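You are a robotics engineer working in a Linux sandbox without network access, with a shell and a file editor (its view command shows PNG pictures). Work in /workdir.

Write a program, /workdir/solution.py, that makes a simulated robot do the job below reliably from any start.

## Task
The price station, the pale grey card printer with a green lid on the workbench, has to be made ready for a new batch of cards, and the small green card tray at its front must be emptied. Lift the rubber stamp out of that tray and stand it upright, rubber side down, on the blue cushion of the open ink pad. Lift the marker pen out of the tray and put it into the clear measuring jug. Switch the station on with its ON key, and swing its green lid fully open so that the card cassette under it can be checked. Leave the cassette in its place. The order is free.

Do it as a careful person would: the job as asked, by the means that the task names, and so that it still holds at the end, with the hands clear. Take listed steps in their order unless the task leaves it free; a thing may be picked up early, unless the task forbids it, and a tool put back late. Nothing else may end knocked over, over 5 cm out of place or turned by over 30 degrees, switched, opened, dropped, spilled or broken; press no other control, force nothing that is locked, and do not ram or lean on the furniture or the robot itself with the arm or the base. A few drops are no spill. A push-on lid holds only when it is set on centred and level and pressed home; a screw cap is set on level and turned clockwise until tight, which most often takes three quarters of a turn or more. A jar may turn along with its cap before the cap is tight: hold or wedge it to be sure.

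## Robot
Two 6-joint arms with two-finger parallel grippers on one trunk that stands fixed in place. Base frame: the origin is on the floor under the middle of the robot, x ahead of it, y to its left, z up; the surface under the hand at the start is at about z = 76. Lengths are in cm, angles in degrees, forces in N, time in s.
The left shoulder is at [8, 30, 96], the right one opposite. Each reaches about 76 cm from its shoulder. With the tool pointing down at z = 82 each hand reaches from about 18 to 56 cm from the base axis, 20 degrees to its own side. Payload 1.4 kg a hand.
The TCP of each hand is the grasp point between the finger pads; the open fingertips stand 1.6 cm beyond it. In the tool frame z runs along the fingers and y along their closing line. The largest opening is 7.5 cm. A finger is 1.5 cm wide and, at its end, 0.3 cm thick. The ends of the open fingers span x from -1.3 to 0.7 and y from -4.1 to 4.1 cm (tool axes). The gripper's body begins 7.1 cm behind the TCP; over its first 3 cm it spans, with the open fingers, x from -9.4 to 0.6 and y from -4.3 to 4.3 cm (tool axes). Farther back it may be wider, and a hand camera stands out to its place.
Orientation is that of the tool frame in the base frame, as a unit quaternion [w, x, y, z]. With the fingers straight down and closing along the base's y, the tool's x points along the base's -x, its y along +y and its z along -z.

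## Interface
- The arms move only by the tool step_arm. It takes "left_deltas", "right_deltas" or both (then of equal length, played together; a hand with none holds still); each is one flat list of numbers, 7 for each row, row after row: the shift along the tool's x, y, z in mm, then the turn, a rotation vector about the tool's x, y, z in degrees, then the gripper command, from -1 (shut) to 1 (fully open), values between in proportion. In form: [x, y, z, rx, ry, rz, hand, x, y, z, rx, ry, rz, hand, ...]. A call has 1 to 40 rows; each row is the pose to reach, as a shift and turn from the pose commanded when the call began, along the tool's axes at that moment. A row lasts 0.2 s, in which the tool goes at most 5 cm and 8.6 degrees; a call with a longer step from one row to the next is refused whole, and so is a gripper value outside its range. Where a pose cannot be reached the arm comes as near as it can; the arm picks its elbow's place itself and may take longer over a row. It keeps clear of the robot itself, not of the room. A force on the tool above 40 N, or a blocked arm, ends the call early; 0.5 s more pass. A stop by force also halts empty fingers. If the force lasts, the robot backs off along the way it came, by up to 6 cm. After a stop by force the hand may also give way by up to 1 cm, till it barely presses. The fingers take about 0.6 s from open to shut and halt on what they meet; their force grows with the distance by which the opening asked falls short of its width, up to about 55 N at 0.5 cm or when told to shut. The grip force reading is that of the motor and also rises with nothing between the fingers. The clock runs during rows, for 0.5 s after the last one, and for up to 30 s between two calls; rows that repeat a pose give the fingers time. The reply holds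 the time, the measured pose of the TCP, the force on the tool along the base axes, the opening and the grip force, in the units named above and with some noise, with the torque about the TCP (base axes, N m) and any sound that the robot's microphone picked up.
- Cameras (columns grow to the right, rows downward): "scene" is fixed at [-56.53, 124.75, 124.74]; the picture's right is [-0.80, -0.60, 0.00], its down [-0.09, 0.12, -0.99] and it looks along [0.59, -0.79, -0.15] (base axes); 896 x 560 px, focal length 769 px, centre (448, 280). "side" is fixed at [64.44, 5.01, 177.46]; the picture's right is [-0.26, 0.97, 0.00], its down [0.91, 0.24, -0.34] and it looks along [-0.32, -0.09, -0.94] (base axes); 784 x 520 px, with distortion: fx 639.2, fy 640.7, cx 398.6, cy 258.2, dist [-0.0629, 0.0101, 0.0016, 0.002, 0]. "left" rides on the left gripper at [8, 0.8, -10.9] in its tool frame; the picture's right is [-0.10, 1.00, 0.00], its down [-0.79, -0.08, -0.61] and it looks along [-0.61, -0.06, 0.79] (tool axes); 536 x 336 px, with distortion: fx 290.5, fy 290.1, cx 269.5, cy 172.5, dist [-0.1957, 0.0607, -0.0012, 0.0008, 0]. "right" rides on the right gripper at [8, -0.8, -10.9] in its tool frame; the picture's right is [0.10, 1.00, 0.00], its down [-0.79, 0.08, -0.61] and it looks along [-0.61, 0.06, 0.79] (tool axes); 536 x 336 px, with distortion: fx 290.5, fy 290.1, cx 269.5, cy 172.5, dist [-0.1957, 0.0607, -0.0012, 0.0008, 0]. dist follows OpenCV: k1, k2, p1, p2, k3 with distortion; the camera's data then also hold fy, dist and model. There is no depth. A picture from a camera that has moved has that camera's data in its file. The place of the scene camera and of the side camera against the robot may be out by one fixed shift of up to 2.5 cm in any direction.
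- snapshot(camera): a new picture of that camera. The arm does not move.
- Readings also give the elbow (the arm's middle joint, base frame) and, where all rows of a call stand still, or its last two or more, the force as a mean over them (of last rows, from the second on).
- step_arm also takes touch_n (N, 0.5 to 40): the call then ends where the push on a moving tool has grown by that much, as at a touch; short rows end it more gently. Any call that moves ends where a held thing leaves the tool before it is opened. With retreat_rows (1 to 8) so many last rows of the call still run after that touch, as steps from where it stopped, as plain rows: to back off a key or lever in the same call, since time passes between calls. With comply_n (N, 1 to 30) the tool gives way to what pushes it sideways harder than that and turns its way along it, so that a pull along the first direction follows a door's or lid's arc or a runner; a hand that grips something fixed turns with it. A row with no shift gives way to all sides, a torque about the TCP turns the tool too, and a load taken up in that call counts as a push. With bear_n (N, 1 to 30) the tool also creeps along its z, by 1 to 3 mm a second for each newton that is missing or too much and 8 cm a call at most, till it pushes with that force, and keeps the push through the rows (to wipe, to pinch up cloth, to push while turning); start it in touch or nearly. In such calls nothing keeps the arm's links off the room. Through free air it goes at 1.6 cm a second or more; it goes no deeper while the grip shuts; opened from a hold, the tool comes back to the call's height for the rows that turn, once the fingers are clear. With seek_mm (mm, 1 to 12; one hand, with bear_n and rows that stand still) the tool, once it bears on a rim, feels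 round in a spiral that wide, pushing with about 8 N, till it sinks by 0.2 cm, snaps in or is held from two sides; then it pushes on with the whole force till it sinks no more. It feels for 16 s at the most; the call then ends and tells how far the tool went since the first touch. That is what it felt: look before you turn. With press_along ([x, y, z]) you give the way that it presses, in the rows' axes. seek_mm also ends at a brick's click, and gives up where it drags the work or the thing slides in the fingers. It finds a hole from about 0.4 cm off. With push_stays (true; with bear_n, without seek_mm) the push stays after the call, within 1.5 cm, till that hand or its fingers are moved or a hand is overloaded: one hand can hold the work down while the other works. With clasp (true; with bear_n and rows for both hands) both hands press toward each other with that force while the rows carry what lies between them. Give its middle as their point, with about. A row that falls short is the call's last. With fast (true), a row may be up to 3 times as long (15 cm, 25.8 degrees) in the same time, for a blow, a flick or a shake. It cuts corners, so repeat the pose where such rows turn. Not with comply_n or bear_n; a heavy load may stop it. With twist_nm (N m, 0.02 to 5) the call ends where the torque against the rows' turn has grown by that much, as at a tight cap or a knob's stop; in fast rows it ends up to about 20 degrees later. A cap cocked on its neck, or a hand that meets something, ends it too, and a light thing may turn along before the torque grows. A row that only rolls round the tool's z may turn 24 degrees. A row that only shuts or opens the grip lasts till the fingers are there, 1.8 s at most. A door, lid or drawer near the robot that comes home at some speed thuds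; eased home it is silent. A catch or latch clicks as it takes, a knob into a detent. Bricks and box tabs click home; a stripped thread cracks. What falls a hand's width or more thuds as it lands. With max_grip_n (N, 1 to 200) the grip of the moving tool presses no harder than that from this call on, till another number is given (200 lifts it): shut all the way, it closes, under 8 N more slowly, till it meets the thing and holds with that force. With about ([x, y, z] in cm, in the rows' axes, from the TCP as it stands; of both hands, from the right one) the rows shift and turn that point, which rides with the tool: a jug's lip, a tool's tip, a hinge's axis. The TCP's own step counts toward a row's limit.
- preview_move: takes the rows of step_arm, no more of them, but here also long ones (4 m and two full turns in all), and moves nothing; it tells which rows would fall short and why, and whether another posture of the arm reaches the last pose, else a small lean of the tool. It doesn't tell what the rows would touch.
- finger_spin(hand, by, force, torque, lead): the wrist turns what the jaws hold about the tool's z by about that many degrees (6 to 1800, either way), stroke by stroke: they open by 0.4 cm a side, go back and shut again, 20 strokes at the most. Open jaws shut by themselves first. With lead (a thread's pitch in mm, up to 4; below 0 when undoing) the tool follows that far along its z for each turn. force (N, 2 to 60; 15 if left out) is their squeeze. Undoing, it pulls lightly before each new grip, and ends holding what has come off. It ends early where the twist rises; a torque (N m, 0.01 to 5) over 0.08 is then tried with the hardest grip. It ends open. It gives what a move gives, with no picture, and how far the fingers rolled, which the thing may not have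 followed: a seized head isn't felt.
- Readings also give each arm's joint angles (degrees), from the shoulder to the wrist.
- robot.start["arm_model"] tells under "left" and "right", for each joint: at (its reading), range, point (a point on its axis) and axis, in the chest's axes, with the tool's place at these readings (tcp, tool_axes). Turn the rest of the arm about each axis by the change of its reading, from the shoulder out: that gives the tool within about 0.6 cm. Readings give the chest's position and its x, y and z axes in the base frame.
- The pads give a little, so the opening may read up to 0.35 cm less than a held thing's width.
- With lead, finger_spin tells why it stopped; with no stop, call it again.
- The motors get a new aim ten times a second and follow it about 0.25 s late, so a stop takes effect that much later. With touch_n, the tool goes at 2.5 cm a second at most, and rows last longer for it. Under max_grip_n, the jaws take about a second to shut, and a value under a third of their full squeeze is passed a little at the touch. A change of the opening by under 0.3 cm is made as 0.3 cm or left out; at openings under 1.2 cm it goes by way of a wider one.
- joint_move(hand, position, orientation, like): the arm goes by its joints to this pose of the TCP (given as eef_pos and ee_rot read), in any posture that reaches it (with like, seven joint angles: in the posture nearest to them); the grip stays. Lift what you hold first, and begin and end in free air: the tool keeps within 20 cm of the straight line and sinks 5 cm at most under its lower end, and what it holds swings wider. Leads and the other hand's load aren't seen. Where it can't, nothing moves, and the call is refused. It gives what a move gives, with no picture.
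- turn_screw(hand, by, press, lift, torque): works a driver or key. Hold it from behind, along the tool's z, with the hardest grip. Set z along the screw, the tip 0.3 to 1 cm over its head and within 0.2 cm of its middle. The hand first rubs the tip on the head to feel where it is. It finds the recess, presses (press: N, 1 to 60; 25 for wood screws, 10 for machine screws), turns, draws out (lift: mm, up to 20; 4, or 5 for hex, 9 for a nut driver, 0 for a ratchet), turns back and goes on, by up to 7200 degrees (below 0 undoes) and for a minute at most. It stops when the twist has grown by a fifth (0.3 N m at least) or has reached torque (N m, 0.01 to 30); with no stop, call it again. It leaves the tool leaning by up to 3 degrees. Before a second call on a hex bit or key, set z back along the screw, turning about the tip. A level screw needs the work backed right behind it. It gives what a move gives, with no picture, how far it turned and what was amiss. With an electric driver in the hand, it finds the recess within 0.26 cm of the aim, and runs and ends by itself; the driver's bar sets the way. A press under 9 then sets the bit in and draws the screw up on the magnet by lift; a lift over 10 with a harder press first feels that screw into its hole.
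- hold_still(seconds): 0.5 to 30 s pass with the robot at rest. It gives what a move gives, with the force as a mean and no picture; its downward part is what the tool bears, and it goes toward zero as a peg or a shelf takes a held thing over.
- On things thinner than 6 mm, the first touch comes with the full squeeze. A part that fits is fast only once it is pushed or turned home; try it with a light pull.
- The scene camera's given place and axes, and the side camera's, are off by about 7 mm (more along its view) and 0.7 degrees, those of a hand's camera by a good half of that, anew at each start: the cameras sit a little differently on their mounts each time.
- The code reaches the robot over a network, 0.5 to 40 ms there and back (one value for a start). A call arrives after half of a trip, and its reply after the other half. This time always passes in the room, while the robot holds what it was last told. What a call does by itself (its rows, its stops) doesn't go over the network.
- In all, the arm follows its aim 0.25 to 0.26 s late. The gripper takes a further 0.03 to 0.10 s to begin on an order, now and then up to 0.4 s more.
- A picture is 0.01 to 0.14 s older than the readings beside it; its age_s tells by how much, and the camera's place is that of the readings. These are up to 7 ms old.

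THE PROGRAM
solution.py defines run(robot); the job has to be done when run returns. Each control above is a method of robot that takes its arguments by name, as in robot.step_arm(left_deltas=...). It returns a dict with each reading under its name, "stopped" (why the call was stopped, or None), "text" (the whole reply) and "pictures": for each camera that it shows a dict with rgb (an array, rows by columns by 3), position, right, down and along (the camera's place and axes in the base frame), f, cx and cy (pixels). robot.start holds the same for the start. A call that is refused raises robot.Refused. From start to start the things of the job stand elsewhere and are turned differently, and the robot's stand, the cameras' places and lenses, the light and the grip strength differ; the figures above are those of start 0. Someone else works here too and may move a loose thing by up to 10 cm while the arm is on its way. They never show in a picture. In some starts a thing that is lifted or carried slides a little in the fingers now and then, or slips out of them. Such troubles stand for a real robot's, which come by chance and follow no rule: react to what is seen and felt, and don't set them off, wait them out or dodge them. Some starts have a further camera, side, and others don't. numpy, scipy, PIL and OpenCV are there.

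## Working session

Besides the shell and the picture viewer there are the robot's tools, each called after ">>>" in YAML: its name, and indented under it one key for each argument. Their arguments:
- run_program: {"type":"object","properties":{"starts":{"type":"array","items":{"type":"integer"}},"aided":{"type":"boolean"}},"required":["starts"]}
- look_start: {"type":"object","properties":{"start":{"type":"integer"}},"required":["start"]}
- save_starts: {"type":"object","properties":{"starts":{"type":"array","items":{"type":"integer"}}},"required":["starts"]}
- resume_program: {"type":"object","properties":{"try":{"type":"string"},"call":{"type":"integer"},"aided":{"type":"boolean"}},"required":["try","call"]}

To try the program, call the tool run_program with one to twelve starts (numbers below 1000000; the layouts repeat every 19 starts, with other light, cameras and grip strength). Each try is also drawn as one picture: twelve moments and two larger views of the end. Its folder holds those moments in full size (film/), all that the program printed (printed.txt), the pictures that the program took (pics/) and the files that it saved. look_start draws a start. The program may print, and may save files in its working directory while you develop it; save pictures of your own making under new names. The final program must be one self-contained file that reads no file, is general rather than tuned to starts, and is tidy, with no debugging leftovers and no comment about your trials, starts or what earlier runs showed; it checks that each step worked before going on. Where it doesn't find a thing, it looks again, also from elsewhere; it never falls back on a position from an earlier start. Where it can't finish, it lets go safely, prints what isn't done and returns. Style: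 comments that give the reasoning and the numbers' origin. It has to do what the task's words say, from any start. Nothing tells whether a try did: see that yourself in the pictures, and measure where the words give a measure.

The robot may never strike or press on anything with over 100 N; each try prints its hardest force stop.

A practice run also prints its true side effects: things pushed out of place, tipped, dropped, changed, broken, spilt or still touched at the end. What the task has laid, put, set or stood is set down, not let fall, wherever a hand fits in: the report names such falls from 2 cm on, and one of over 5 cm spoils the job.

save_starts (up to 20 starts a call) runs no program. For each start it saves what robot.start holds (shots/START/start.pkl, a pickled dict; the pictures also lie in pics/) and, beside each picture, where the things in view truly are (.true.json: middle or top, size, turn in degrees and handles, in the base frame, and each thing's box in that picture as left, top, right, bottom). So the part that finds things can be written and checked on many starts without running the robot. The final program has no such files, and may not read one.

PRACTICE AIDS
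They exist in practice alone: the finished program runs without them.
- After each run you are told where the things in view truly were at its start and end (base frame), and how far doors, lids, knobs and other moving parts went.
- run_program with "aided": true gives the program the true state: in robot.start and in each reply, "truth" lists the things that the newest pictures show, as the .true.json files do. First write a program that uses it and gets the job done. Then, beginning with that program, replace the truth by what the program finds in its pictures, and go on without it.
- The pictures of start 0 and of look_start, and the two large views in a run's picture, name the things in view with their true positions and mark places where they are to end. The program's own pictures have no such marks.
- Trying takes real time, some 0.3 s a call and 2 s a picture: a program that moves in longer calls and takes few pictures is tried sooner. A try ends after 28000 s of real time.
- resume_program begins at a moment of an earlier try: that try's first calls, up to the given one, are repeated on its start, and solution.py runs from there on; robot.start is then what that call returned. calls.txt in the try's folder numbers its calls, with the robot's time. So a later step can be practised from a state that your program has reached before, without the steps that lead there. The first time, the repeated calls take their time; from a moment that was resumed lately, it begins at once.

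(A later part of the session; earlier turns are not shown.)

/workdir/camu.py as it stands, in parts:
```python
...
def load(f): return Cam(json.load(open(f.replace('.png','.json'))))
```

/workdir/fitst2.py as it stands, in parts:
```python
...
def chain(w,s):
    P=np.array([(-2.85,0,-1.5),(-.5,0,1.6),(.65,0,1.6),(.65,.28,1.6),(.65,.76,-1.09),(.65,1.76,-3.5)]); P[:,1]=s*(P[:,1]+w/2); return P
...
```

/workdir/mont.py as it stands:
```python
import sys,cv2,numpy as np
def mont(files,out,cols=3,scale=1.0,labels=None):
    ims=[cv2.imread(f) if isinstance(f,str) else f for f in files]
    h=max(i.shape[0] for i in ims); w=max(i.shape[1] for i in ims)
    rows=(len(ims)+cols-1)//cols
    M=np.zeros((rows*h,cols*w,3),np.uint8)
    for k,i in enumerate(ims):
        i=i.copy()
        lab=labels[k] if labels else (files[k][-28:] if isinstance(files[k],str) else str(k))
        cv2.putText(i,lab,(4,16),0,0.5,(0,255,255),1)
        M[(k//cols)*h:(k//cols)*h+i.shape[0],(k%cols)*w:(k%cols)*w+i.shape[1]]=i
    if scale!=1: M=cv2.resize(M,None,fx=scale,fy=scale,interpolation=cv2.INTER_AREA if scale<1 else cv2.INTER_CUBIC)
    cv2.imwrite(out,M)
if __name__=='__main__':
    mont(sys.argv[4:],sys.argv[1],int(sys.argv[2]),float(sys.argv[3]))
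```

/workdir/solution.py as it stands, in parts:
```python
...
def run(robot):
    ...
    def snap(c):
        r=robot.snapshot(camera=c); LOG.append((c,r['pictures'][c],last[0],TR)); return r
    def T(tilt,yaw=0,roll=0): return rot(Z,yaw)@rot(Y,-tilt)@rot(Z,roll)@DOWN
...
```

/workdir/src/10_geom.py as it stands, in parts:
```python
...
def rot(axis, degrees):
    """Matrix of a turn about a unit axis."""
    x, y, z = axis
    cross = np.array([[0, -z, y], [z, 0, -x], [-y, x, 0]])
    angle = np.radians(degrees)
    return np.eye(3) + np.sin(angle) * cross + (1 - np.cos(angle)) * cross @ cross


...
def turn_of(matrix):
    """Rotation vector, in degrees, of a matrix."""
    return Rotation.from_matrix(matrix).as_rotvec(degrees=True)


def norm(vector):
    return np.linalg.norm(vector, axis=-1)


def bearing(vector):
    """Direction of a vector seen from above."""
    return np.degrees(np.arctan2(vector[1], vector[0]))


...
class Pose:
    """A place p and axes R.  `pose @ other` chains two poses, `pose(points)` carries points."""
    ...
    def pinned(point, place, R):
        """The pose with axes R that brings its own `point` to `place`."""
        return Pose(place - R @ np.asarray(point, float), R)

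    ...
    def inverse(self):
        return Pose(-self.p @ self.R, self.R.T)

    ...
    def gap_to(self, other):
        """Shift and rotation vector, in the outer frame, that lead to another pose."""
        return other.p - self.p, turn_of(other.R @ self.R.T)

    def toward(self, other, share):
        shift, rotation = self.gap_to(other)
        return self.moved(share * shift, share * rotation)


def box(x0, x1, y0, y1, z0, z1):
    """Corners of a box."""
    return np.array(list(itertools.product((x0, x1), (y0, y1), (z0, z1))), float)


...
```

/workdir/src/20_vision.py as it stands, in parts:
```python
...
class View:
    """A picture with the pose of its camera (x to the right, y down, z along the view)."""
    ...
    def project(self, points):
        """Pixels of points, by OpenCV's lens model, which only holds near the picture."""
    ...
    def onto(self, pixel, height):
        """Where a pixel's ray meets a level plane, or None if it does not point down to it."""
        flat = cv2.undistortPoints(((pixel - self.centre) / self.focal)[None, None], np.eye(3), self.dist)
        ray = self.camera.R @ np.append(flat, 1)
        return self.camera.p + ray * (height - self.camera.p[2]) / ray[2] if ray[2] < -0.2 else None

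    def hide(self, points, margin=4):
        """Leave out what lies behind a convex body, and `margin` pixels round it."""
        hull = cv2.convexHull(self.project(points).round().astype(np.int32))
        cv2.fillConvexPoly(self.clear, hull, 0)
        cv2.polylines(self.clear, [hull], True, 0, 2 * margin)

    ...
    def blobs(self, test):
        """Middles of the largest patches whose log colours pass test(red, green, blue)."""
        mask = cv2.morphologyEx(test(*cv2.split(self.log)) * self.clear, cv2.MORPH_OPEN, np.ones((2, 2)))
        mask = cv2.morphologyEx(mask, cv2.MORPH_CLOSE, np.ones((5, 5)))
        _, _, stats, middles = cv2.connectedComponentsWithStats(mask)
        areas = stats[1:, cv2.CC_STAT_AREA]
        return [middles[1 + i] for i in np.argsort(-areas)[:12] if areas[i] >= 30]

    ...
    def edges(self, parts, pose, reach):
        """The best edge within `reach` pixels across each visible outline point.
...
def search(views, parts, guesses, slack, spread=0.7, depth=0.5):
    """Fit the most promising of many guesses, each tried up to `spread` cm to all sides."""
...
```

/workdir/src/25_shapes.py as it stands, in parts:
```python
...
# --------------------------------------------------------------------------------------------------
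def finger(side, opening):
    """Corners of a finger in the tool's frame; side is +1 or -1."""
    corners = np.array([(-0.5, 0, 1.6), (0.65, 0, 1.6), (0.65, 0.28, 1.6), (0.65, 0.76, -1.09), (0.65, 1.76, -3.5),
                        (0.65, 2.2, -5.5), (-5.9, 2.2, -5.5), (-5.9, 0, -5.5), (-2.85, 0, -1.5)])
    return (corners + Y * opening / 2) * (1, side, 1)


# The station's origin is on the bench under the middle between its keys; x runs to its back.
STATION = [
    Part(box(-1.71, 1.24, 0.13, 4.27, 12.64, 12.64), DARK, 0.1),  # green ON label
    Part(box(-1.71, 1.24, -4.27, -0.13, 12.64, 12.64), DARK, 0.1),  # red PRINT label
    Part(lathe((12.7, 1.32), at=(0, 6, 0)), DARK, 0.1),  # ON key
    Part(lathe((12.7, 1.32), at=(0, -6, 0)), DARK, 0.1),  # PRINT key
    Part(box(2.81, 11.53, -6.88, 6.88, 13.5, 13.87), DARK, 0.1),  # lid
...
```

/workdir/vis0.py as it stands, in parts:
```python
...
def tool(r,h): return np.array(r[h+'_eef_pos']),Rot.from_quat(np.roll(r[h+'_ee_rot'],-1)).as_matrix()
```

View /workdir/v/a.png

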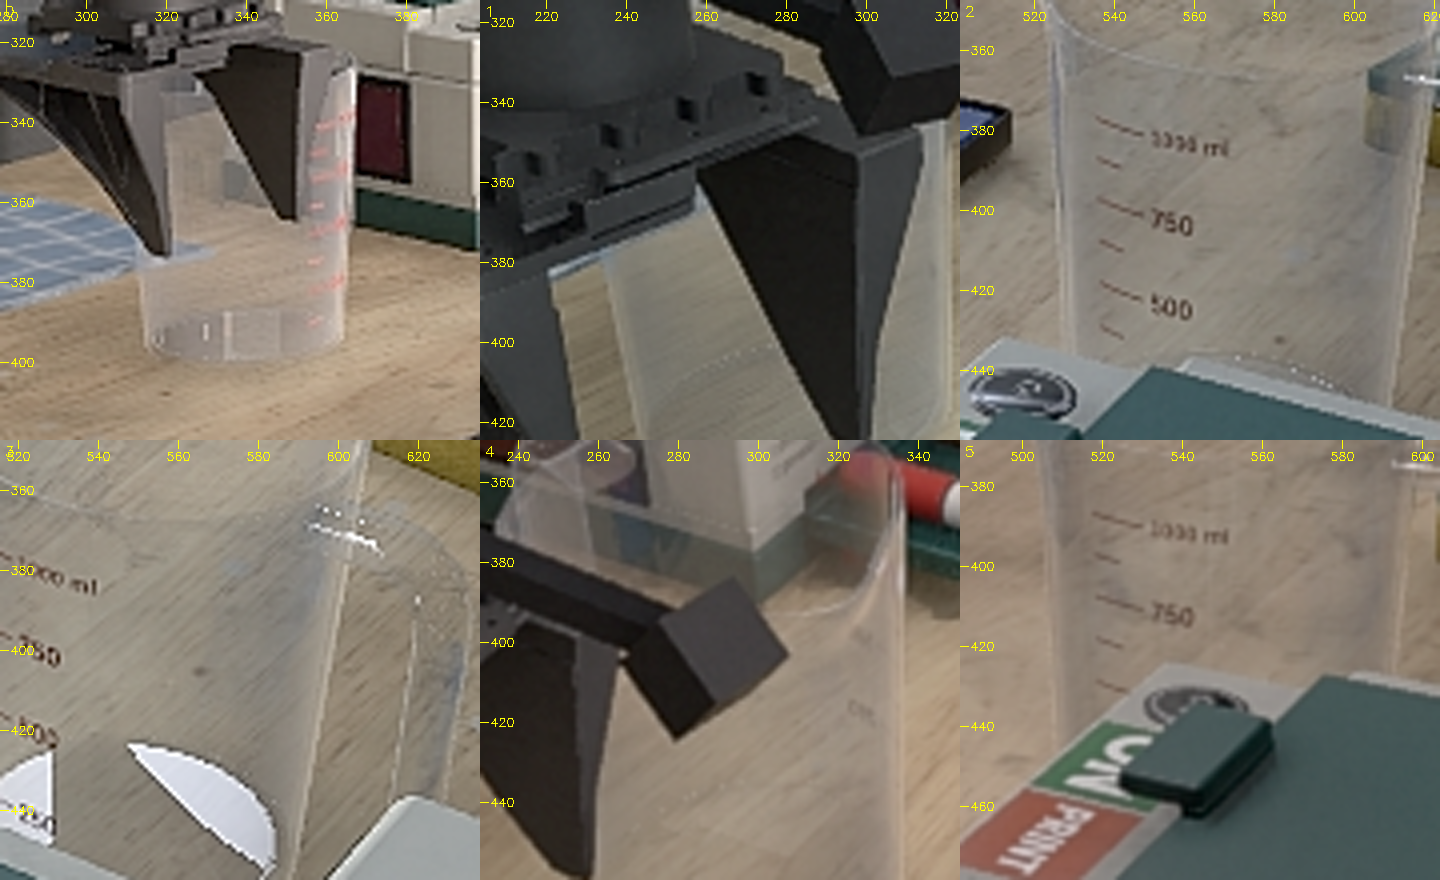

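```bash
cd /workdir && cat > src/30_arm.py <<'E'


# --------------------------------------------------------------------------------------------------
# An arm: kinematics, calibration, motion and its camera
# --------------------------------------------------------------------------------------------------
FULL_OPENING = 7.5
JOINTS = [0, 1, 3, 4, 5, 6]  # the third of the seven listed joints does not exist on this arm


class Chain:
    """An arm's kinematics from the robot's own model, for many postures at once."""

    def __init__(self, start, hand):
        model = start["arm_model"][hand]
        chest = Pose(start["chest position"], upright(np.transpose(start["chest axes"])))
        self.rest = np.array(model["at"])[JOINTS]
        self.low, self.high = np.array(model["range"])[JOINTS].T
        self.points = chest(model["point"])[JOINTS]
        axes = (np.array(model["axis"]) @ chest.R.T)[JOINTS]
        self.axes = axes / norm(axes)[:, None]
        self.tool = chest @ Pose(model["tcp"], upright(np.transpose(model["tool_axes"])))

    def forward(self, angles):
        """For rows of joint angles: the tool's places and axes, and the joints' points and axes."""
        R, p, points, axes = np.tile(np.eye(3), (len(angles), 1, 1)), np.zeros((len(angles), 3)), [], []
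        for point, axis, angle in zip(self.points, self.axes, (angles - self.rest).T):
            points.append(R @ point + p)
            axes.append(R @ axis)
            R = R @ rot(axis, angle[:, None, None])
            p = points[-1] - R @ point
        return R @ self.tool.p + p, R @ self.tool.R, np.stack(points, 1), np.stack(axes, 1)

    def poses(self, angles):
        return [Pose(p, R) for p, R in zip(*self.forward(np.atleast_2d(angles))[:2])]

    def solve(self, poses):
        """Joint angles for tool poses, and the degrees that they keep from the nearest limit.

        A pose out of reach gets a negative figure that grows with the miss.
        """
        places, axes = np.array([pose.p for pose in poses]), np.array([pose.R for pose in poses])
        angles = np.tile(self.rest, (len(poses), 1))
        angles[:, 0] += bearing((places - self.points[0]).T) - bearing(self.tool.p - self.points[0])
        for _ in range(16):  # damped least squares; a radian counts as the hand's length, 20 cm
            p, R, points, ways = self.forward(angles)
            miss = np.hstack([places - p, 20 * np.radians(turn_of(axes @ R.transpose(0, 2, 1)))])
            slopes = np.concatenate([np.cross(ways, p[:, None] - points), 20 * ways], 2)
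            step = np.degrees(np.linalg.solve(slopes @ slopes.transpose(0, 2, 1) + np.eye(6), slopes @ miss[..., None]))
            step = step[..., 0] / np.maximum(1, abs(step).max(1) / 30)
            angles = (angles + step).clip(self.low, self.high)
        room = np.minimum(angles - self.low, self.high - angles)
        room[:, 2] -= 10  # a nearly straight elbow has little reach left to correct with
        return angles, np.where(norm(miss) < 0.05, room.min(1), -10 - norm(miss))


class Arm:
    """Poses here are true ones: the joints' readings plus the errors found by calibration."""

    def __init__(self, robot, hand):
        self.robot, self.hand = robot, hand
        self.chain = Chain(robot.start, hand)
        self.errors = np.zeros(6)  # true joint angles less their readings
        self.mount_error = np.zeros(3)  # true place of the camera less its given one, in the tool's frame
        self.white = 0.0  # log colour of the bench in this camera
        self.grip = 1.0  # the last gripper command
        self.load = None  # points of what is held, in the tool's frame
        self.note(robot.start)

    def note(self, reply):
        self.reply = reply
        quaternion = np.roll(reply[f"{self.hand}_ee_rot"], -1)
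        self.read = Pose(reply[f"{self.hand}_eef_pos"], Rotation.from_quat(quaternion).as_matrix())
        self.readings = np.array(reply[f"{self.hand}_joint angles"])[JOINTS]
        self.opening = reply[f"{self.hand}_gripper_width"]

    @property
    def angles(self):
        return self.readings + self.errors

    @property
    def pose(self):
        # The joint readings are rounded more coarsely than the pose, so they only give the correction.
        read, true = self.chain.poses([self.readings, self.angles])
        return self.read @ read.inverse @ true

    def follow(self, postures, opening=None, **options):
        """Run through rows of true joint angles.  Tells whether nothing stopped the arm.

        The steps are reckoned from where the tool is, and the robot adds them to where it was told
        to be.  So the lead that the soft joints need against sag and friction is carried along.
        """
        if opening is not None:
            self.grip = 2 * opening / FULL_OPENING - 1
        for first in range(0, len(postures), 40):  # a call takes 40 rows
            here = self.chain.poses(self.readings)[0] if first == 0 else poses[-1]
            poses = self.chain.poses(np.array(postures[first:first + 40]) - self.errors)
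            steps = [here.inverse @ pose for pose in poses]
            rows = [float(value) for step in steps for value in (*10 * step.p, *turn_of(step.R), self.grip)]
            self.note(getattr(self.robot, "step_arm")(**{f"{self.hand}_deltas": rows}, **options))
            if self.reply["stopped"]:
                return False
        return True

    def sweep(self, postures, pace=3.0):
        """Rows that lead by the joints through some postures, at most `pace` cm or twice as many degrees each."""
        rows = [self.angles]
        for posture in postures:
            fine = np.linspace(rows[-1], posture, 11)
            p, R = self.chain.forward(fine)[:2]
            longest = max(norm(np.diff(p, axis=0)).max(), norm(turn_of(R[1:] @ R[:-1].transpose(0, 2, 1))).max() / 2)
            rows += list(np.linspace(rows[-1], posture, int(10 * longest / pace) + 2)[1:])
        return rows[1:]

    def slide(self, goal, pace=1.0, **options):
        """Move the tool along a straight line."""
        here = self.pose
        shift, rotation = here.gap_to(goal)
        count = int(max(norm(shift), norm(rotation) / 3) / pace) + 1
        angles, _ = self.chain.solve([here.toward(goal, (i + 1) / count) for i in range(count)])
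        return self.follow([*angles, angles[-1]], **options)

    def settle(self, goal, within=0.15):
        """Slide to a pose and take up what friction leaves of the way."""
        for _ in range(5):
            if not self.slide(goal):
                return False
            shift, rotation = self.pose.gap_to(goal)
            if norm(shift) < within and norm(rotation) < 10 * within:
                break
        return True

    def set_opening(self, opening, **options):
        self.follow([self.angles] * 4, opening, **options)

    def view_of(self, picture):
        given = Pose(picture["position"], upright(np.transpose([picture[k] for k in ("right", "down", "along")])))
        view = View(picture, self.pose @ Pose(self.mount_error) @ self.read.inverse @ given, self.white)
        for side in (1, -1):
            view.hide(self.pose(finger(side, self.opening)))
        view.hide(self.pose(box(-9.4, 0.6, -6, 6, -5.5, -5.5)))
        return view

    def picture(self):
        self.note(self.robot.hold_still(seconds=0.5))  # the arm creeps on a little after a move
        return self.robot.snapshot(camera=self.hand)["pictures"][self.hand]

    def view(self):
        return self.view_of(self.picture())

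    def calibrate_camera(self, pictures):
        """Find the camera's place from its view of the open fingers, and the bench's colour.

        The fingers are dark and keep their place in the picture, so the brightest of several
        pictures shows them against a light ground all round.  The last picture is the present one.
        """
        view = self.view_of({**pictures[-1], "rgb": np.max([picture["rgb"] for picture in pictures], 0)})
        view.clear[:] = 1
        view.hide(self.pose(box(-9.4, 0.6, -8, 8, -4, -2.5)))  # the fingers' roots are not that plain
        fingers = [Part(finger(side, self.opening), DARK, 0.1) for side in (1, -1)]
        seen = fit([view], fingers, self.pose, slack=(0.5, 0.5, 0.5, 0.01, 0.01, 0.01), reach=16)
        self.mount_error = -self.pose.inverse(seen.pose.p)
        # The top third of the picture is what lies under the hand: mostly bare bench.
        ground = self.view_of(pictures[-1]).log[:110, 150:-150].reshape(-1, 3)
        self.white = np.median(ground[ground.sum(1) > np.median(ground.sum(1))], 0)
        return seen
E
python3 - <<'E'
import re
s=open('/workdir/src/10_geom.py').read()
s=s.replace('''def norm(vector):''','''def upright(matrix):
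    """The true rotation nearest to axes that were given with rounded figures."""
    return Rotation.from_matrix(matrix).as_matrix()


def norm(vector):''')
open('/workdir/src/10_geom.py','w').write(s)
s=open('/workdir/src/30_arm.py').read()
s=s.replace('getattr(self.robot, "step_arm")','self.robot.step_arm')
open('/workdir/src/30_arm.py','w').write(s)
E
cat > build.sh <<'E'
#!/bin/bash
# usage: build.sh [dev-file...]  -> lib.py (final code) and solution.py (final code + dev files)
cd /workdir; cat src/*.py > lib.py; cat lib.py "$@" > solution.py; python3 -m py_compile solution.py
E
chmod +x build.sh; ./build.sh
cat > dev/t_cal.py <<'E'
import sys; sys.path.insert(0,'/workdir')
from lib import *
import pickle,glob,time
from mont import mont
np.set_printoptions(precision=2,suppress=True,linewidth=170)
class Fake: pass
def draw(view,rgb,parts,pose,im=None,s=2):
    if im is None:
        im=cv2.resize(rgb[...,::-1],None,fx=s,fy=s,interpolation=cv2.INTER_CUBIC)
        im[cv2.resize(view.clear,None,fx=s,fy=s,interpolation=0)==0]//=2
    P,px,n,ok=view.edges(parts,pose,2)
    for u,o in zip(view.project(pose(P)),ok): cv2.circle(im,tuple((u*s+(s-1)/2).round().astype(int)),1,(0,255,0) if o else (255,0,255),-1)
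    return im
if __name__=='__main__':
  ims=[]
  for s in range(38):
    r=Fake(); r.start=pickle.load(open(f'/workdir/shots/{s}/start.pkl','rb'))
    for h in('left','right'):
        a=Arm(r,h); p=r.start['pictures'][h]; f=a.calibrate_camera([p]); print(s,h,a.mount_error,round(f.match,2),round(f.seen),a.white-a.white[1],end=' | ')
        if s in(0,3):
            v=a.view_of(p); m=v.clear.copy(); v.clear[:]=1; im=draw(v,p['rgb'],[Part(finger(side, a.opening), DARK, 0.1) for side in (1, -1)],a.pose); im[cv2.resize(m,None,fx=2,fy=2,interpolation=0)==0,0]=120; ims.append(im)
    print()
  mont(ims,'/workdir/v/a.png',2,.7)
E
python3 dev/t_cal.py
```

```text
0 left [0.5  0.06 0.3 ] 0.48 17 [ 0.11  0.   -0.18] | 0 right [ 0.3  -0.3  -0.14] 0.32 15 [ 0.11  0.   -0.13] | 
1 left [-0.24 -0.5   0.68] 0.45 21 [ 0.09  0.   -0.16] | 1 right [0.03 0.65 0.31] 0.16 22 [ 0.13  0.   -0.18] | 
2 left [-0.37 -0.23  0.37] 0.61 18 [ 0.07  0.   -0.12] | 2 right [-0.08 -0.39  0.08] 0.31 22 [ 0.08  0.   -0.13] | 
3 left [ 0.56 -0.19 -0.1 ] 0.45 14 [ 0.07  0.   -0.14] | 3 right [ 0.13 -0.32  0.39] 0.38 18 [ 0.09  0.   -0.09] | 
4 left [-0.04  0.13  0.42] 0.5 20 [ 0.05  0.   -0.15] | 4 right [ 0.46  0.2  -0.08] 0.44 14 [ 0.08  0.   -0.13] | 
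5 left [ 0.08 -0.18  0.29] 0.4 14 [ 0.12  0.   -0.2 ] | 5 right [ 0.03 -0.16  0.15] 0.46 18 [ 0.12  0.   -0.19] | 
6 left [ 0.22 -0.29 -0.03] 0.6 16 [ 0.1   0.   -0.14] | 6 right [-0.13 -0.29 -0.01] 0.57 15 [ 0.1   0.   -0.15] | 
7 left [ 0.18 -0.16  0.65] 0.32 22 [ 0.1   0.   -0.14] | 7 right [-0.19  0.1   0.28] 0.43 16 [ 0.1   0.   -0.14] | 
8 left [ 0.61 -0.02 -0.27] 0.7 14 [ 0.12  0.   -0.16] | 8 right [0.05 0.35 0.06] 0.47 16 [ 0.1   0.   -0.14] | 
9 left [-0.33  0.2   0.18] 0.36 22 [ 0.11  0.   -0.15] | 9 right [-0.13  0.29  0.24] 0.44 16 [ 0.09  0.   -0.12] | 
10 left [ 0.18  0.38 -0.02] 0.42 20 [ 0.05  0.   -0.13] | 10 right [ 0.14  0.11 -0.01] 0.49 15 [ 0.1   0.   -0.15] | 
11 left [ 0.44  0.16 -0.31] 0.41 13 [ 0.08  0.   -0.14] | 11 right [ 0.21  0.22 -0.07] 0.27 14 [ 0.07  0.   -0.15] | 
12 left [0.64 0.12 0.26] 0.47 15 [ 0.04  0.   -0.16] | 12 right [-0.31  0.08  0.25] 0.58 16 [ 0.12  0.   -0.19] | 
13 left [-0.17  0.06  0.74] 0.39 23 [ 0.13  0.   -0.17] | 13 right [ 0.44 -0.62 -0.1 ] 0.47 21 [ 0.11  0.   -0.16] | 
14 left [-0.06 -0.03 -0.12] 0.63 15 [ 0.13  0.   -0.19] | 14 right [ 0.19  0.17 -0.29] 0.55 14 [ 0.13  0.   -0.21] | 
15 left [-0.39  0.29  0.1 ] 0.54 20 [-0.03  0.   -0.08] | 15 right [-0.36  0.29  0.14] 0.43 16 [ 0.05  0.   -0.05] | 
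16 left [ 0.54 -0.31 -0.3 ] 0.74 13 [ 0.11  0.   -0.2 ] | 16 right [-0.12 -0.2   0.09] 0.31 20 [ 0.12  0.   -0.19] | 
17 left [ 0.11 -0.14  0.55] 0.25 21 [ 0.14  0.   -0.2 ] | 17 right [-0.22  0.09  0.39] 0.3 20 [ 0.06  0.   -0.08] | 
18 left [ 0.49  0.17 -0.1 ] 0.37 15 [ 0.13  0.   -0.19] | 18 right [ 0.34  0.08 -0.01] 0.41 15 [ 0.14  0.   -0.17] | 
19 left [ 0.83 -0.7  -0.21] 0.64 14 [ 0.08  0.   -0.14] | 19 right [0.22 0.27 0.2 ] 0.17 14 [ 0.14  0.   -0.19] | 
20 left [0.78 0.04 0.21] 0.59 12 [ 0.11  0.   -0.16] | 20 right [ 0.09 -0.22 -0.39] 0.53 15 [ 0.1   0.   -0.13] | 
21 left [ 0.3   0.19 -0.06] 0.35 16 [ 0.14  0.   -0.21] | 21 right [0.08 0.28 0.25] 0.25 15 [ 0.15  0.   -0.2 ] | 
22 left [ 0.15 -0.07  0.15] 0.53 15 [ 0.15  0.   -0.19] | 22 right [-0.1   0.66 -0.25] 0.35 15 [ 0.17  0.   -0.23] | 
23 left [0.28 0.28 0.03] 0.62 15 [ 0.1   0.   -0.19] | 23 right [0.21 0.47 0.11] 0.47 16 [ 0.11  0.   -0.18] | 
24 left [0.03 0.15 0.33] 0.4 20 [ 0.1  0.  -0.2] | 24 right [0.13 0.36 0.19] 0.6 16 [ 0.16  0.   -0.21] | 
25 left [-0.04  0.03  0.45] 0.36 19 [ 0.07  0.   -0.13] | 25 right [ 0.21 -0.52 -0.02] 0.36 22 [ 0.09  0.   -0.13] | 
26 left [0.32 0.19 0.35] 0.47 17 [ 0.05  0.   -0.13] | 26 right [ 0.5  -0.1  -0.07] 0.42 15 [ 0.12  0.   -0.16] | 
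27 left [ 0.05  0.16 -0.45] 0.76 15 [ 0.03  0.   -0.09] | 27 right [-0.08  0.07  0.14] 0.41 16 [ 0.1   0.   -0.13] | 
28 left [ 0.62  0.09 -0.41] 0.63 13 [ 0.08  0.   -0.21] | 28 right [0.57 0.38 0.29] 0.36 14 [ 0.09  0.   -0.19] | 
29 left [-0.08  0.13 -0.07] 0.65 15 [ 0.09  0.   -0.18] | 29 right [-0.11 -0.13  0.08] 0.56 16 [ 0.12  0.   -0.18] | 
30 left [ 0.49  0.05 -0.52] 0.54 14 [ 0.13  0.   -0.15] | 30 right [-0.06  0.06  0.04] 0.38 16 [ 0.11  0.   -0.12] | 
31 left [ 0.54 -0.23 -0.45] 0.7 13 [ 0.1   0.   -0.19] | 31 right [ 0.52  0.28 -0.19] 0.51 14 [ 0.16  0.   -0.21] | 
32 left [ 0.36 -0.14  0.54] 0.37 21 [ 0.12  0.   -0.12] | 32 right [-0.41  0.25  0.35] 0.55 18 [ 0.13  0.   -0.17] | 
33 left [0.45 0.17 0.25] 0.46 17 [ 0.06  0.   -0.16] | 33 right [0.17 0.52 0.16] 0.25 20 [ 0.1   0.   -0.17] | 
34 left [0.   0.12 0.18] 0.44 20 [ 0.06  0.   -0.1 ] | 34 right [ 0.08  0.27 -0.09] 0.31 14 [ 0.13  0.   -0.12] | 
35 left [0.23 0.08 0.04] 0.63 15 [ 0.09  0.   -0.19] | 35 right [ 0.1  -0.07  0.44] 0.26 18 [ 0.08  0.   -0.16] | 
36 left [ 0.05 -0.13  0.42] 0.52 17 [ 0.11  0.   -0.17] | 36 right [ 0.53  0.4  -0.12] 0.32 14 [ 0.07  0.   -0.1 ] | 
37 left [ 0.18  0.11 -0.66] 0.42 16 [ 0.1   0.   -0.16] | 37 right [ 0.4  -0.03 -0.4 ] 0.49 14 [ 0.13  0.   -0.19] | 
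```

View /workdir/v/a.png

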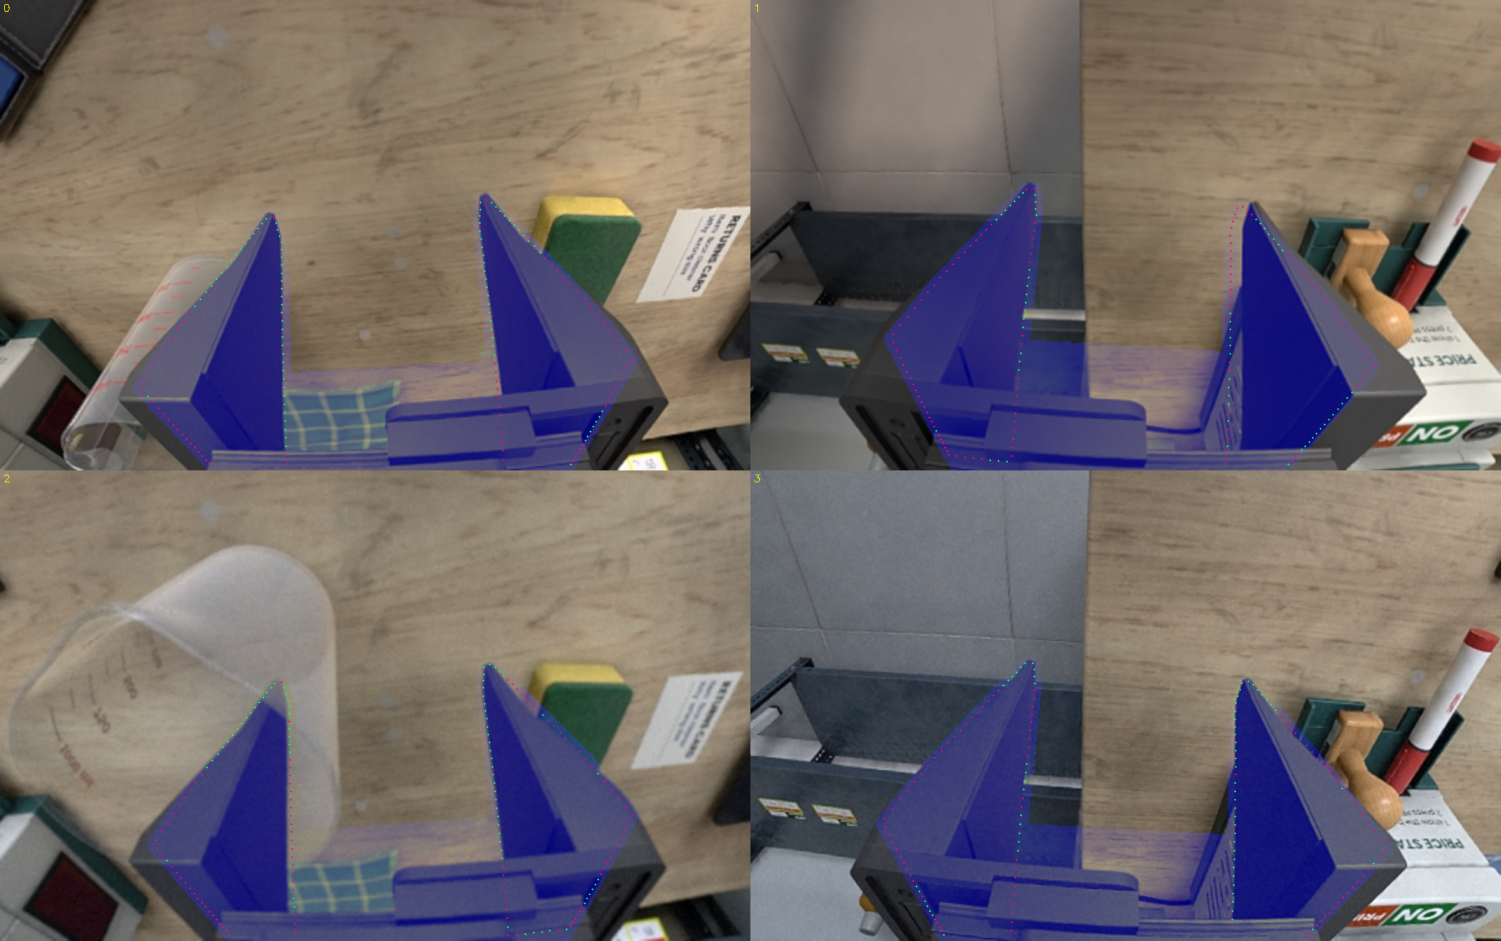

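```bash
cd /workdir && python3 - <<'E'
s=open('src/25_shapes.py').read()
a=s.index('def finger'); b=s.index("# The station's origin")
s=s[:a]+'''def finger(side, opening):
    """A finger's corners in the tool's frame, as four cross-sections from tip to root; side is +1 or -1."""
    sections = [(1.6, -0.5, 0.28), (-1.09, -2.54, 0.76), (-3.5, -4.37, 1.76), (-5.5, -5.9, 2.6)]  # z, back, thickness
    corners = np.array([[(back, 0, z), (0.65, 0, z), (0.65, thickness, z)] for z, back, thickness in sections])
    return (corners + Y * opening / 2) * (1, side, 1)


'''+s[b:]
open('src/25_shapes.py','w').write(s)
s=open('src/30_arm.py').read()
s=s.replace('''            view.hide(self.pose(finger(side, self.opening)))
        view.hide(self.pose(box(-9.4, 0.6, -6, 6, -5.5, -5.5)))
''','''            for section in range(tips, 3):
                view.hide(self.pose(finger(side, self.opening)[section:section + 2].reshape(-1, 3)))
        view.hide(self.pose(box(-9.4, 0.6, -6.5, 6.5, -5.2, -5.2)))  # the rail that the fingers run on
''').replace('''    def view_of(self, picture):
''','''    def view_of(self, picture, tips=0):
        """A picture as a view with the gripper left out, but for so many sections of the fingertips."""
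''')
a=s.index('        view = self.view_of({**pictures'); b=s.index('        seen = fit([view], fingers')
s=s[:a]+'''        view = self.view_of({**pictures[-1], "rgb": np.max([picture["rgb"] for picture in pictures], 0)}, tips=2)
        fingers = [Part(finger(side, self.opening)[section:section + 2].reshape(-1, 3), DARK, 0.1)
                   for side in (1, -1) for section in (0, 1)]
'''+s[b:]
open('src/30_arm.py','w').write(s)
E
./build.sh
cat > dev/t_cal2.py <<'E'
from t_cal import *
def station_sight(view,guess=None):
    G=[] if guess is None else [guess]
    for px in view.blobs(lambda r,g,b:(g-r>0.5)&(g-b>0.05)):
        p=view.onto(px,TABLE+12.64)
        if p is not None: G+=[Pose.pinned((-0.2,2.2,12.64),p,rot(Z,y)) for y in range(-40,41,10)]
    F=search([view],STATION,G,(2,2,2,5,5,8),depth=0.5) if G else []
    return max(F,key=lambda f:f.match*f.seen,default=None)
ims=[]; OUT=[]
for f in sorted(glob.glob('/workdir/runs/005*/log.pkl')):
    s=int(f.split('start')[1].split('/')[0]); r=Fake(); r.start=pickle.load(open(f'/workdir/shots/{s}/start.pkl','rb'))
    L=pickle.load(open(f,'rb')); K=np.r_[np.array(L[0][3]['price station lid']['centre'][:2])-[6.8,0],76]
    A={h:Arm(r,h) for h in('left','right')}
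    for h,ids in(('right',(11,0,10)),('right',(13,0,11)),('left',(15,20,14)),('left',(16,14))):
        a=A[h]; a.mount_error=np.zeros(3); a.white=0; a.note(L[ids[-1]][2]); ff=a.calibrate_camera([L[i][1] for i in ids]); print(s,h,a.mount_error,ff.match,ff.seen,a.white)
    for i,(h,pic,rd,_) in enumerate(L):
        a=A[h]; a.note(rd); v=a.view_of(pic); t=time.time(); F=station_sight(v)
        if F is None: print(i,'none'); continue
        print(i,h,F.pose.p-K,turn_of(F.pose.R),round(F.match,2),round(F.seen),round(time.time()-t,1))
        OUT.append((s,i,h,a.readings,a.pose,F,K))
        if s==4 and i in(0,1,5,13,15,16): ims.append(draw(v,pic['rgb'],STATION,F.pose))
mont(ims,'/workdir/v/a.png',2,.7)
pickle.dump(OUT,open('/workdir/dev/sights.pkl','wb'))
E
cd dev && python3 t_cal2.py
```

```text
11 right [0.09 0.29 0.28] 0.9850746268656716 20.099999999999998 [4.92 4.84 4.74]
11 right [0.08 0.26 0.27] 0.9850746268656716 20.099999999999998 [4.98 4.9  4.75]
11 left [ 0.55  0.31 -0.72] 1.0 22.2 [5.12 5.04 4.9 ]
11 left [ 0.55  0.31 -0.73] 0.9324324324324325 22.2 [5.12 5.04 4.9 ]
0 right [-1.23 -1.29 -1.74] [-3.08  3.75  3.12] 0.81 164 0.2
1 right [-1.33 -1.76 -1.19] [-3.1   4.15  2.86] 0.91 124 0.2
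2 right [-1.43 -0.77 -0.2 ] [-1.81 -2.02  8.91] 0.36 112 0.2
3 right [-1.43 -2.73 -0.34] [ 1.37 -2.4  14.6 ] 0.34 106 0.2
4 right [ 0.7  -2.78 -0.27] [-3.22 -2.86 25.03] 0.26 125 0.2
5 right [ 0.58 -2.95 -0.36] [-0.77 -3.21 -4.88] 0.26 100 0.2
6 right [-2.64 -1.15  0.12] [-2.72 -1.37  8.23] 0.34 123 0.2
7 right [-1.44  0.34 -0.68] [ 0.81 -1.42 12.29] 0.4 122 0.2
8 right [-1.34 -1.99 -1.63] [-3.52  4.03  2.64] 0.92 127 0.2
9 right [-1.51  0.27 -1.18] [-1.27  2.8   2.27] 0.81 139 0.2
10 right [-1.66 -0.12 -1.45] [-1.8   3.2   2.95] 0.8 130 0.2
11 right [-1.    0.09 -1.63] [-0.64 -6.03  0.86] 0.49 143 0.2
12 right [-1.42 -1.21 -1.66] [-3.16  4.    3.15] 0.77 165 0.2
13 right [-3.29  1.16 -1.62] [-0.8   4.42  2.69] 0.73 69 0.2
14 left [-14.59  51.99   1.06] [ 2.17  4.95 -7.91] 0.1 125 0.2
15 none
16 left [ 0.61 -1.83  0.26] [-4.28  0.75  4.68] 0.76 148 0.2
17 left [-0.83 -2.06  1.  ] [-4.62  2.39  3.91] 0.87 134 0.2
18 left [ 0.26 -1.83  0.13] [-4.6   1.81  3.74] 0.7 123 0.2
19 left [-1.03 -0.81  0.54] [-3.2   2.63  4.46] 0.8 151 0.2
20 none
21 left [ 0.52 -2.57  0.63] [-6.06  0.84  3.88] 0.76 156 0.2
22 left [-0.23 -1.52  1.58] [-3.84  2.52  3.74] 0.78 168 0.2
23 none
4 right [ 0.33  0.22 -0.14] 0.971830985915493 21.3 [4.93 4.86 4.74]
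4 right [ 0.34  0.25 -0.12] 1.0 20.4 [4.95 4.87 4.74]
4 left [-0.23  0.13  0.31] 1.0 21.599999999999998 [4.93 4.87 4.71]
4 left [-0.23  0.13  0.31] 0.9861111111111112 21.599999999999998 [4.93 4.87 4.71]
0 right [1.04 0.98 0.53] [ 1.46 -2.46 -1.33] 0.8 150 0.2
1 right [ 1.99  1.   -0.1 ] [ 1.76 -3.55 -1.29] 0.79 135 0.2
2 right [2.46 1.92 0.12] [ 1.23 -4.32 -3.4 ] 0.71 119 0.2
3 right [1.01 1.36 0.85] [ 2.13 -2.37 -1.43] 0.77 148 0.2
4 right [1.48 1.62 0.62] [ 1.87 -3.11 -2.49] 0.68 144 0.2
5 right [1.23 1.36 0.24] [ 1.66 -3.53 -4.13] 0.54 140 0.2
6 right [1.07 1.08 0.73] [ 2.09 -2.23 -1.47] 0.86 127 0.2
7 right [1.66 1.09 0.46] [ 3.  -3.3 -1. ] 0.78 134 0.2
8 right [1.12 0.98 0.56] [ 1.71 -2.01 -1.43] 0.81 142 0.2
9 right [0.83 0.25 0.53] [ 0.27 -1.57 -1.71] 0.75 113 0.2
10 right [0.94 0.45 0.56] [ 0.28 -2.1  -1.58] 0.79 114 0.2
11 right [1.09 0.3  0.82] [ 0.46 -1.74 -1.74] 0.69 104 0.2
12 right [0.94 0.99 0.59] [ 1.42 -2.33 -1.32] 0.8 152 0.2
13 none
14 left [-12.84  47.59  -0.89] [ -1.62  -5.65 -13.89] 0.13 120 0.2
15 none
16 left [ 0.65  0.41 -1.96] [ 1.75 -0.17 -1.59] 0.81 143 0.2
17 left [ 0.16  1.27 -1.28] [ 2.64  0.87 -1.4 ] 0.91 123 0.2
18 left [-0.04  1.09 -0.92] [ 2.33  0.87 -0.98] 0.76 118 0.2
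19 left [-0.04  0.34 -1.3 ] [ 2.    0.55 -1.82] 0.78 161 0.2
20 left [-0.44  0.91 -1.48] [ 2.46  1.42 -2.11] 0.81 168 0.2
21 left [ 0.71  1.87 -1.4 ] [ 3.78  0.6  -0.55] 0.82 120 0.2
22 left [-0.08  1.29 -1.34] [ 2.42  1.03 -1.14] 0.85 150 0.2
23 left [-1.37  0.55 -1.65] [ 2.    1.86 -1.96] 0.79 162 0.2
7 right [-0.31  0.2   0.55] 1.0 21.0 [5.09 5.01 4.89]
7 right [-0.33  0.14  0.55] 1.0 21.0 [4.96 4.87 4.73]
7 left [ 0.07 -0.18  0.6 ] 1.0 19.2 [4.92 4.81 4.67]
7 left [ 0.07 -0.18  0.6 ] 0.859375 19.2 [4.92 4.81 4.67]
0 right [0.8  0.81 0.16] [ 2.24 -1.54 -1.81] 0.76 154 0.2
1 right [ 1.69  0.97 -0.21] [ 2.68 -2.74 -1.7 ] 0.74 132 0.2
2 right [0.73 1.14 0.44] [ 2.75 -1.53 -1.03] 0.81 122 0.2
3 right [0.54 1.24 0.62] [ 2.52 -1.38 -0.97] 0.78 143 0.2
4 right [1.21 1.66 0.25] [ 2.24 -2.33 -1.51] 0.7 141 0.2
5 right [0.98 1.33 0.09] [ 3.66 -2.42  0.42] 0.78 132 0.2
6 right [0.86 1.01 0.39] [ 2.81 -1.57 -1.5 ] 0.82 127 0.2
7 right [0.41 1.42 0.28] [ 3.71 -0.98 -0.49] 0.78 124 0.2
8 right [0.8  1.02 0.29] [ 2.44 -1.16 -1.58] 0.75 136 0.2
9 right [0.74 0.22 0.48] [ 1.28 -0.93 -2.27] 0.76 117 0.2
10 right [0.9  0.54 0.52] [ 1.47 -1.42 -2.14] 0.81 113 0.2
11 right [1.04 0.33 0.68] [ 1.71 -1.6  -2.1 ] 0.69 109 0.2
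12 right [0.84 0.86 0.14] [ 2.19 -1.43 -1.88] 0.73 168 0.2
13 none
14 left [ 3.   -1.68  1.24] [-0.77 -5.3  -0.65] 0.75 163 0.2
15 left [ 2.31 -3.56  2.62] [-3.5  -4.71 -0.82] 0.82 168 0.2
16 left [ 3.34 -5.44  0.43] [-2.07 -0.13 -0.5 ] 0.46 154 0.2
17 left [ 2.67 -5.04  0.9 ] [-3.89  2.17 -3.32] 0.41 141 0.2
18 left [ 3.22 -4.02  1.31] [-3.65  2.61 -3.39] 0.4 133 0.2
19 left [ 2.79 -4.29  1.36] [-4.59  3.68 -2.99] 0.41 162 0.2
20 left [ 0.59 -3.43  2.44] [-3.74 -3.21 -0.38] 0.79 147 0.2
21 left [ 2.72 -5.55  1.11] [-2.91  0.33 -2.04] 0.41 160 0.2
22 left [ 1.76 -6.91  1.12] [-6.93 -0.07 -8.7 ] 0.44 168 0.2
23 left [ 4.08 -3.31  1.71] [ 3.92 -6.84 13.32] 0.53 168 0.2
```

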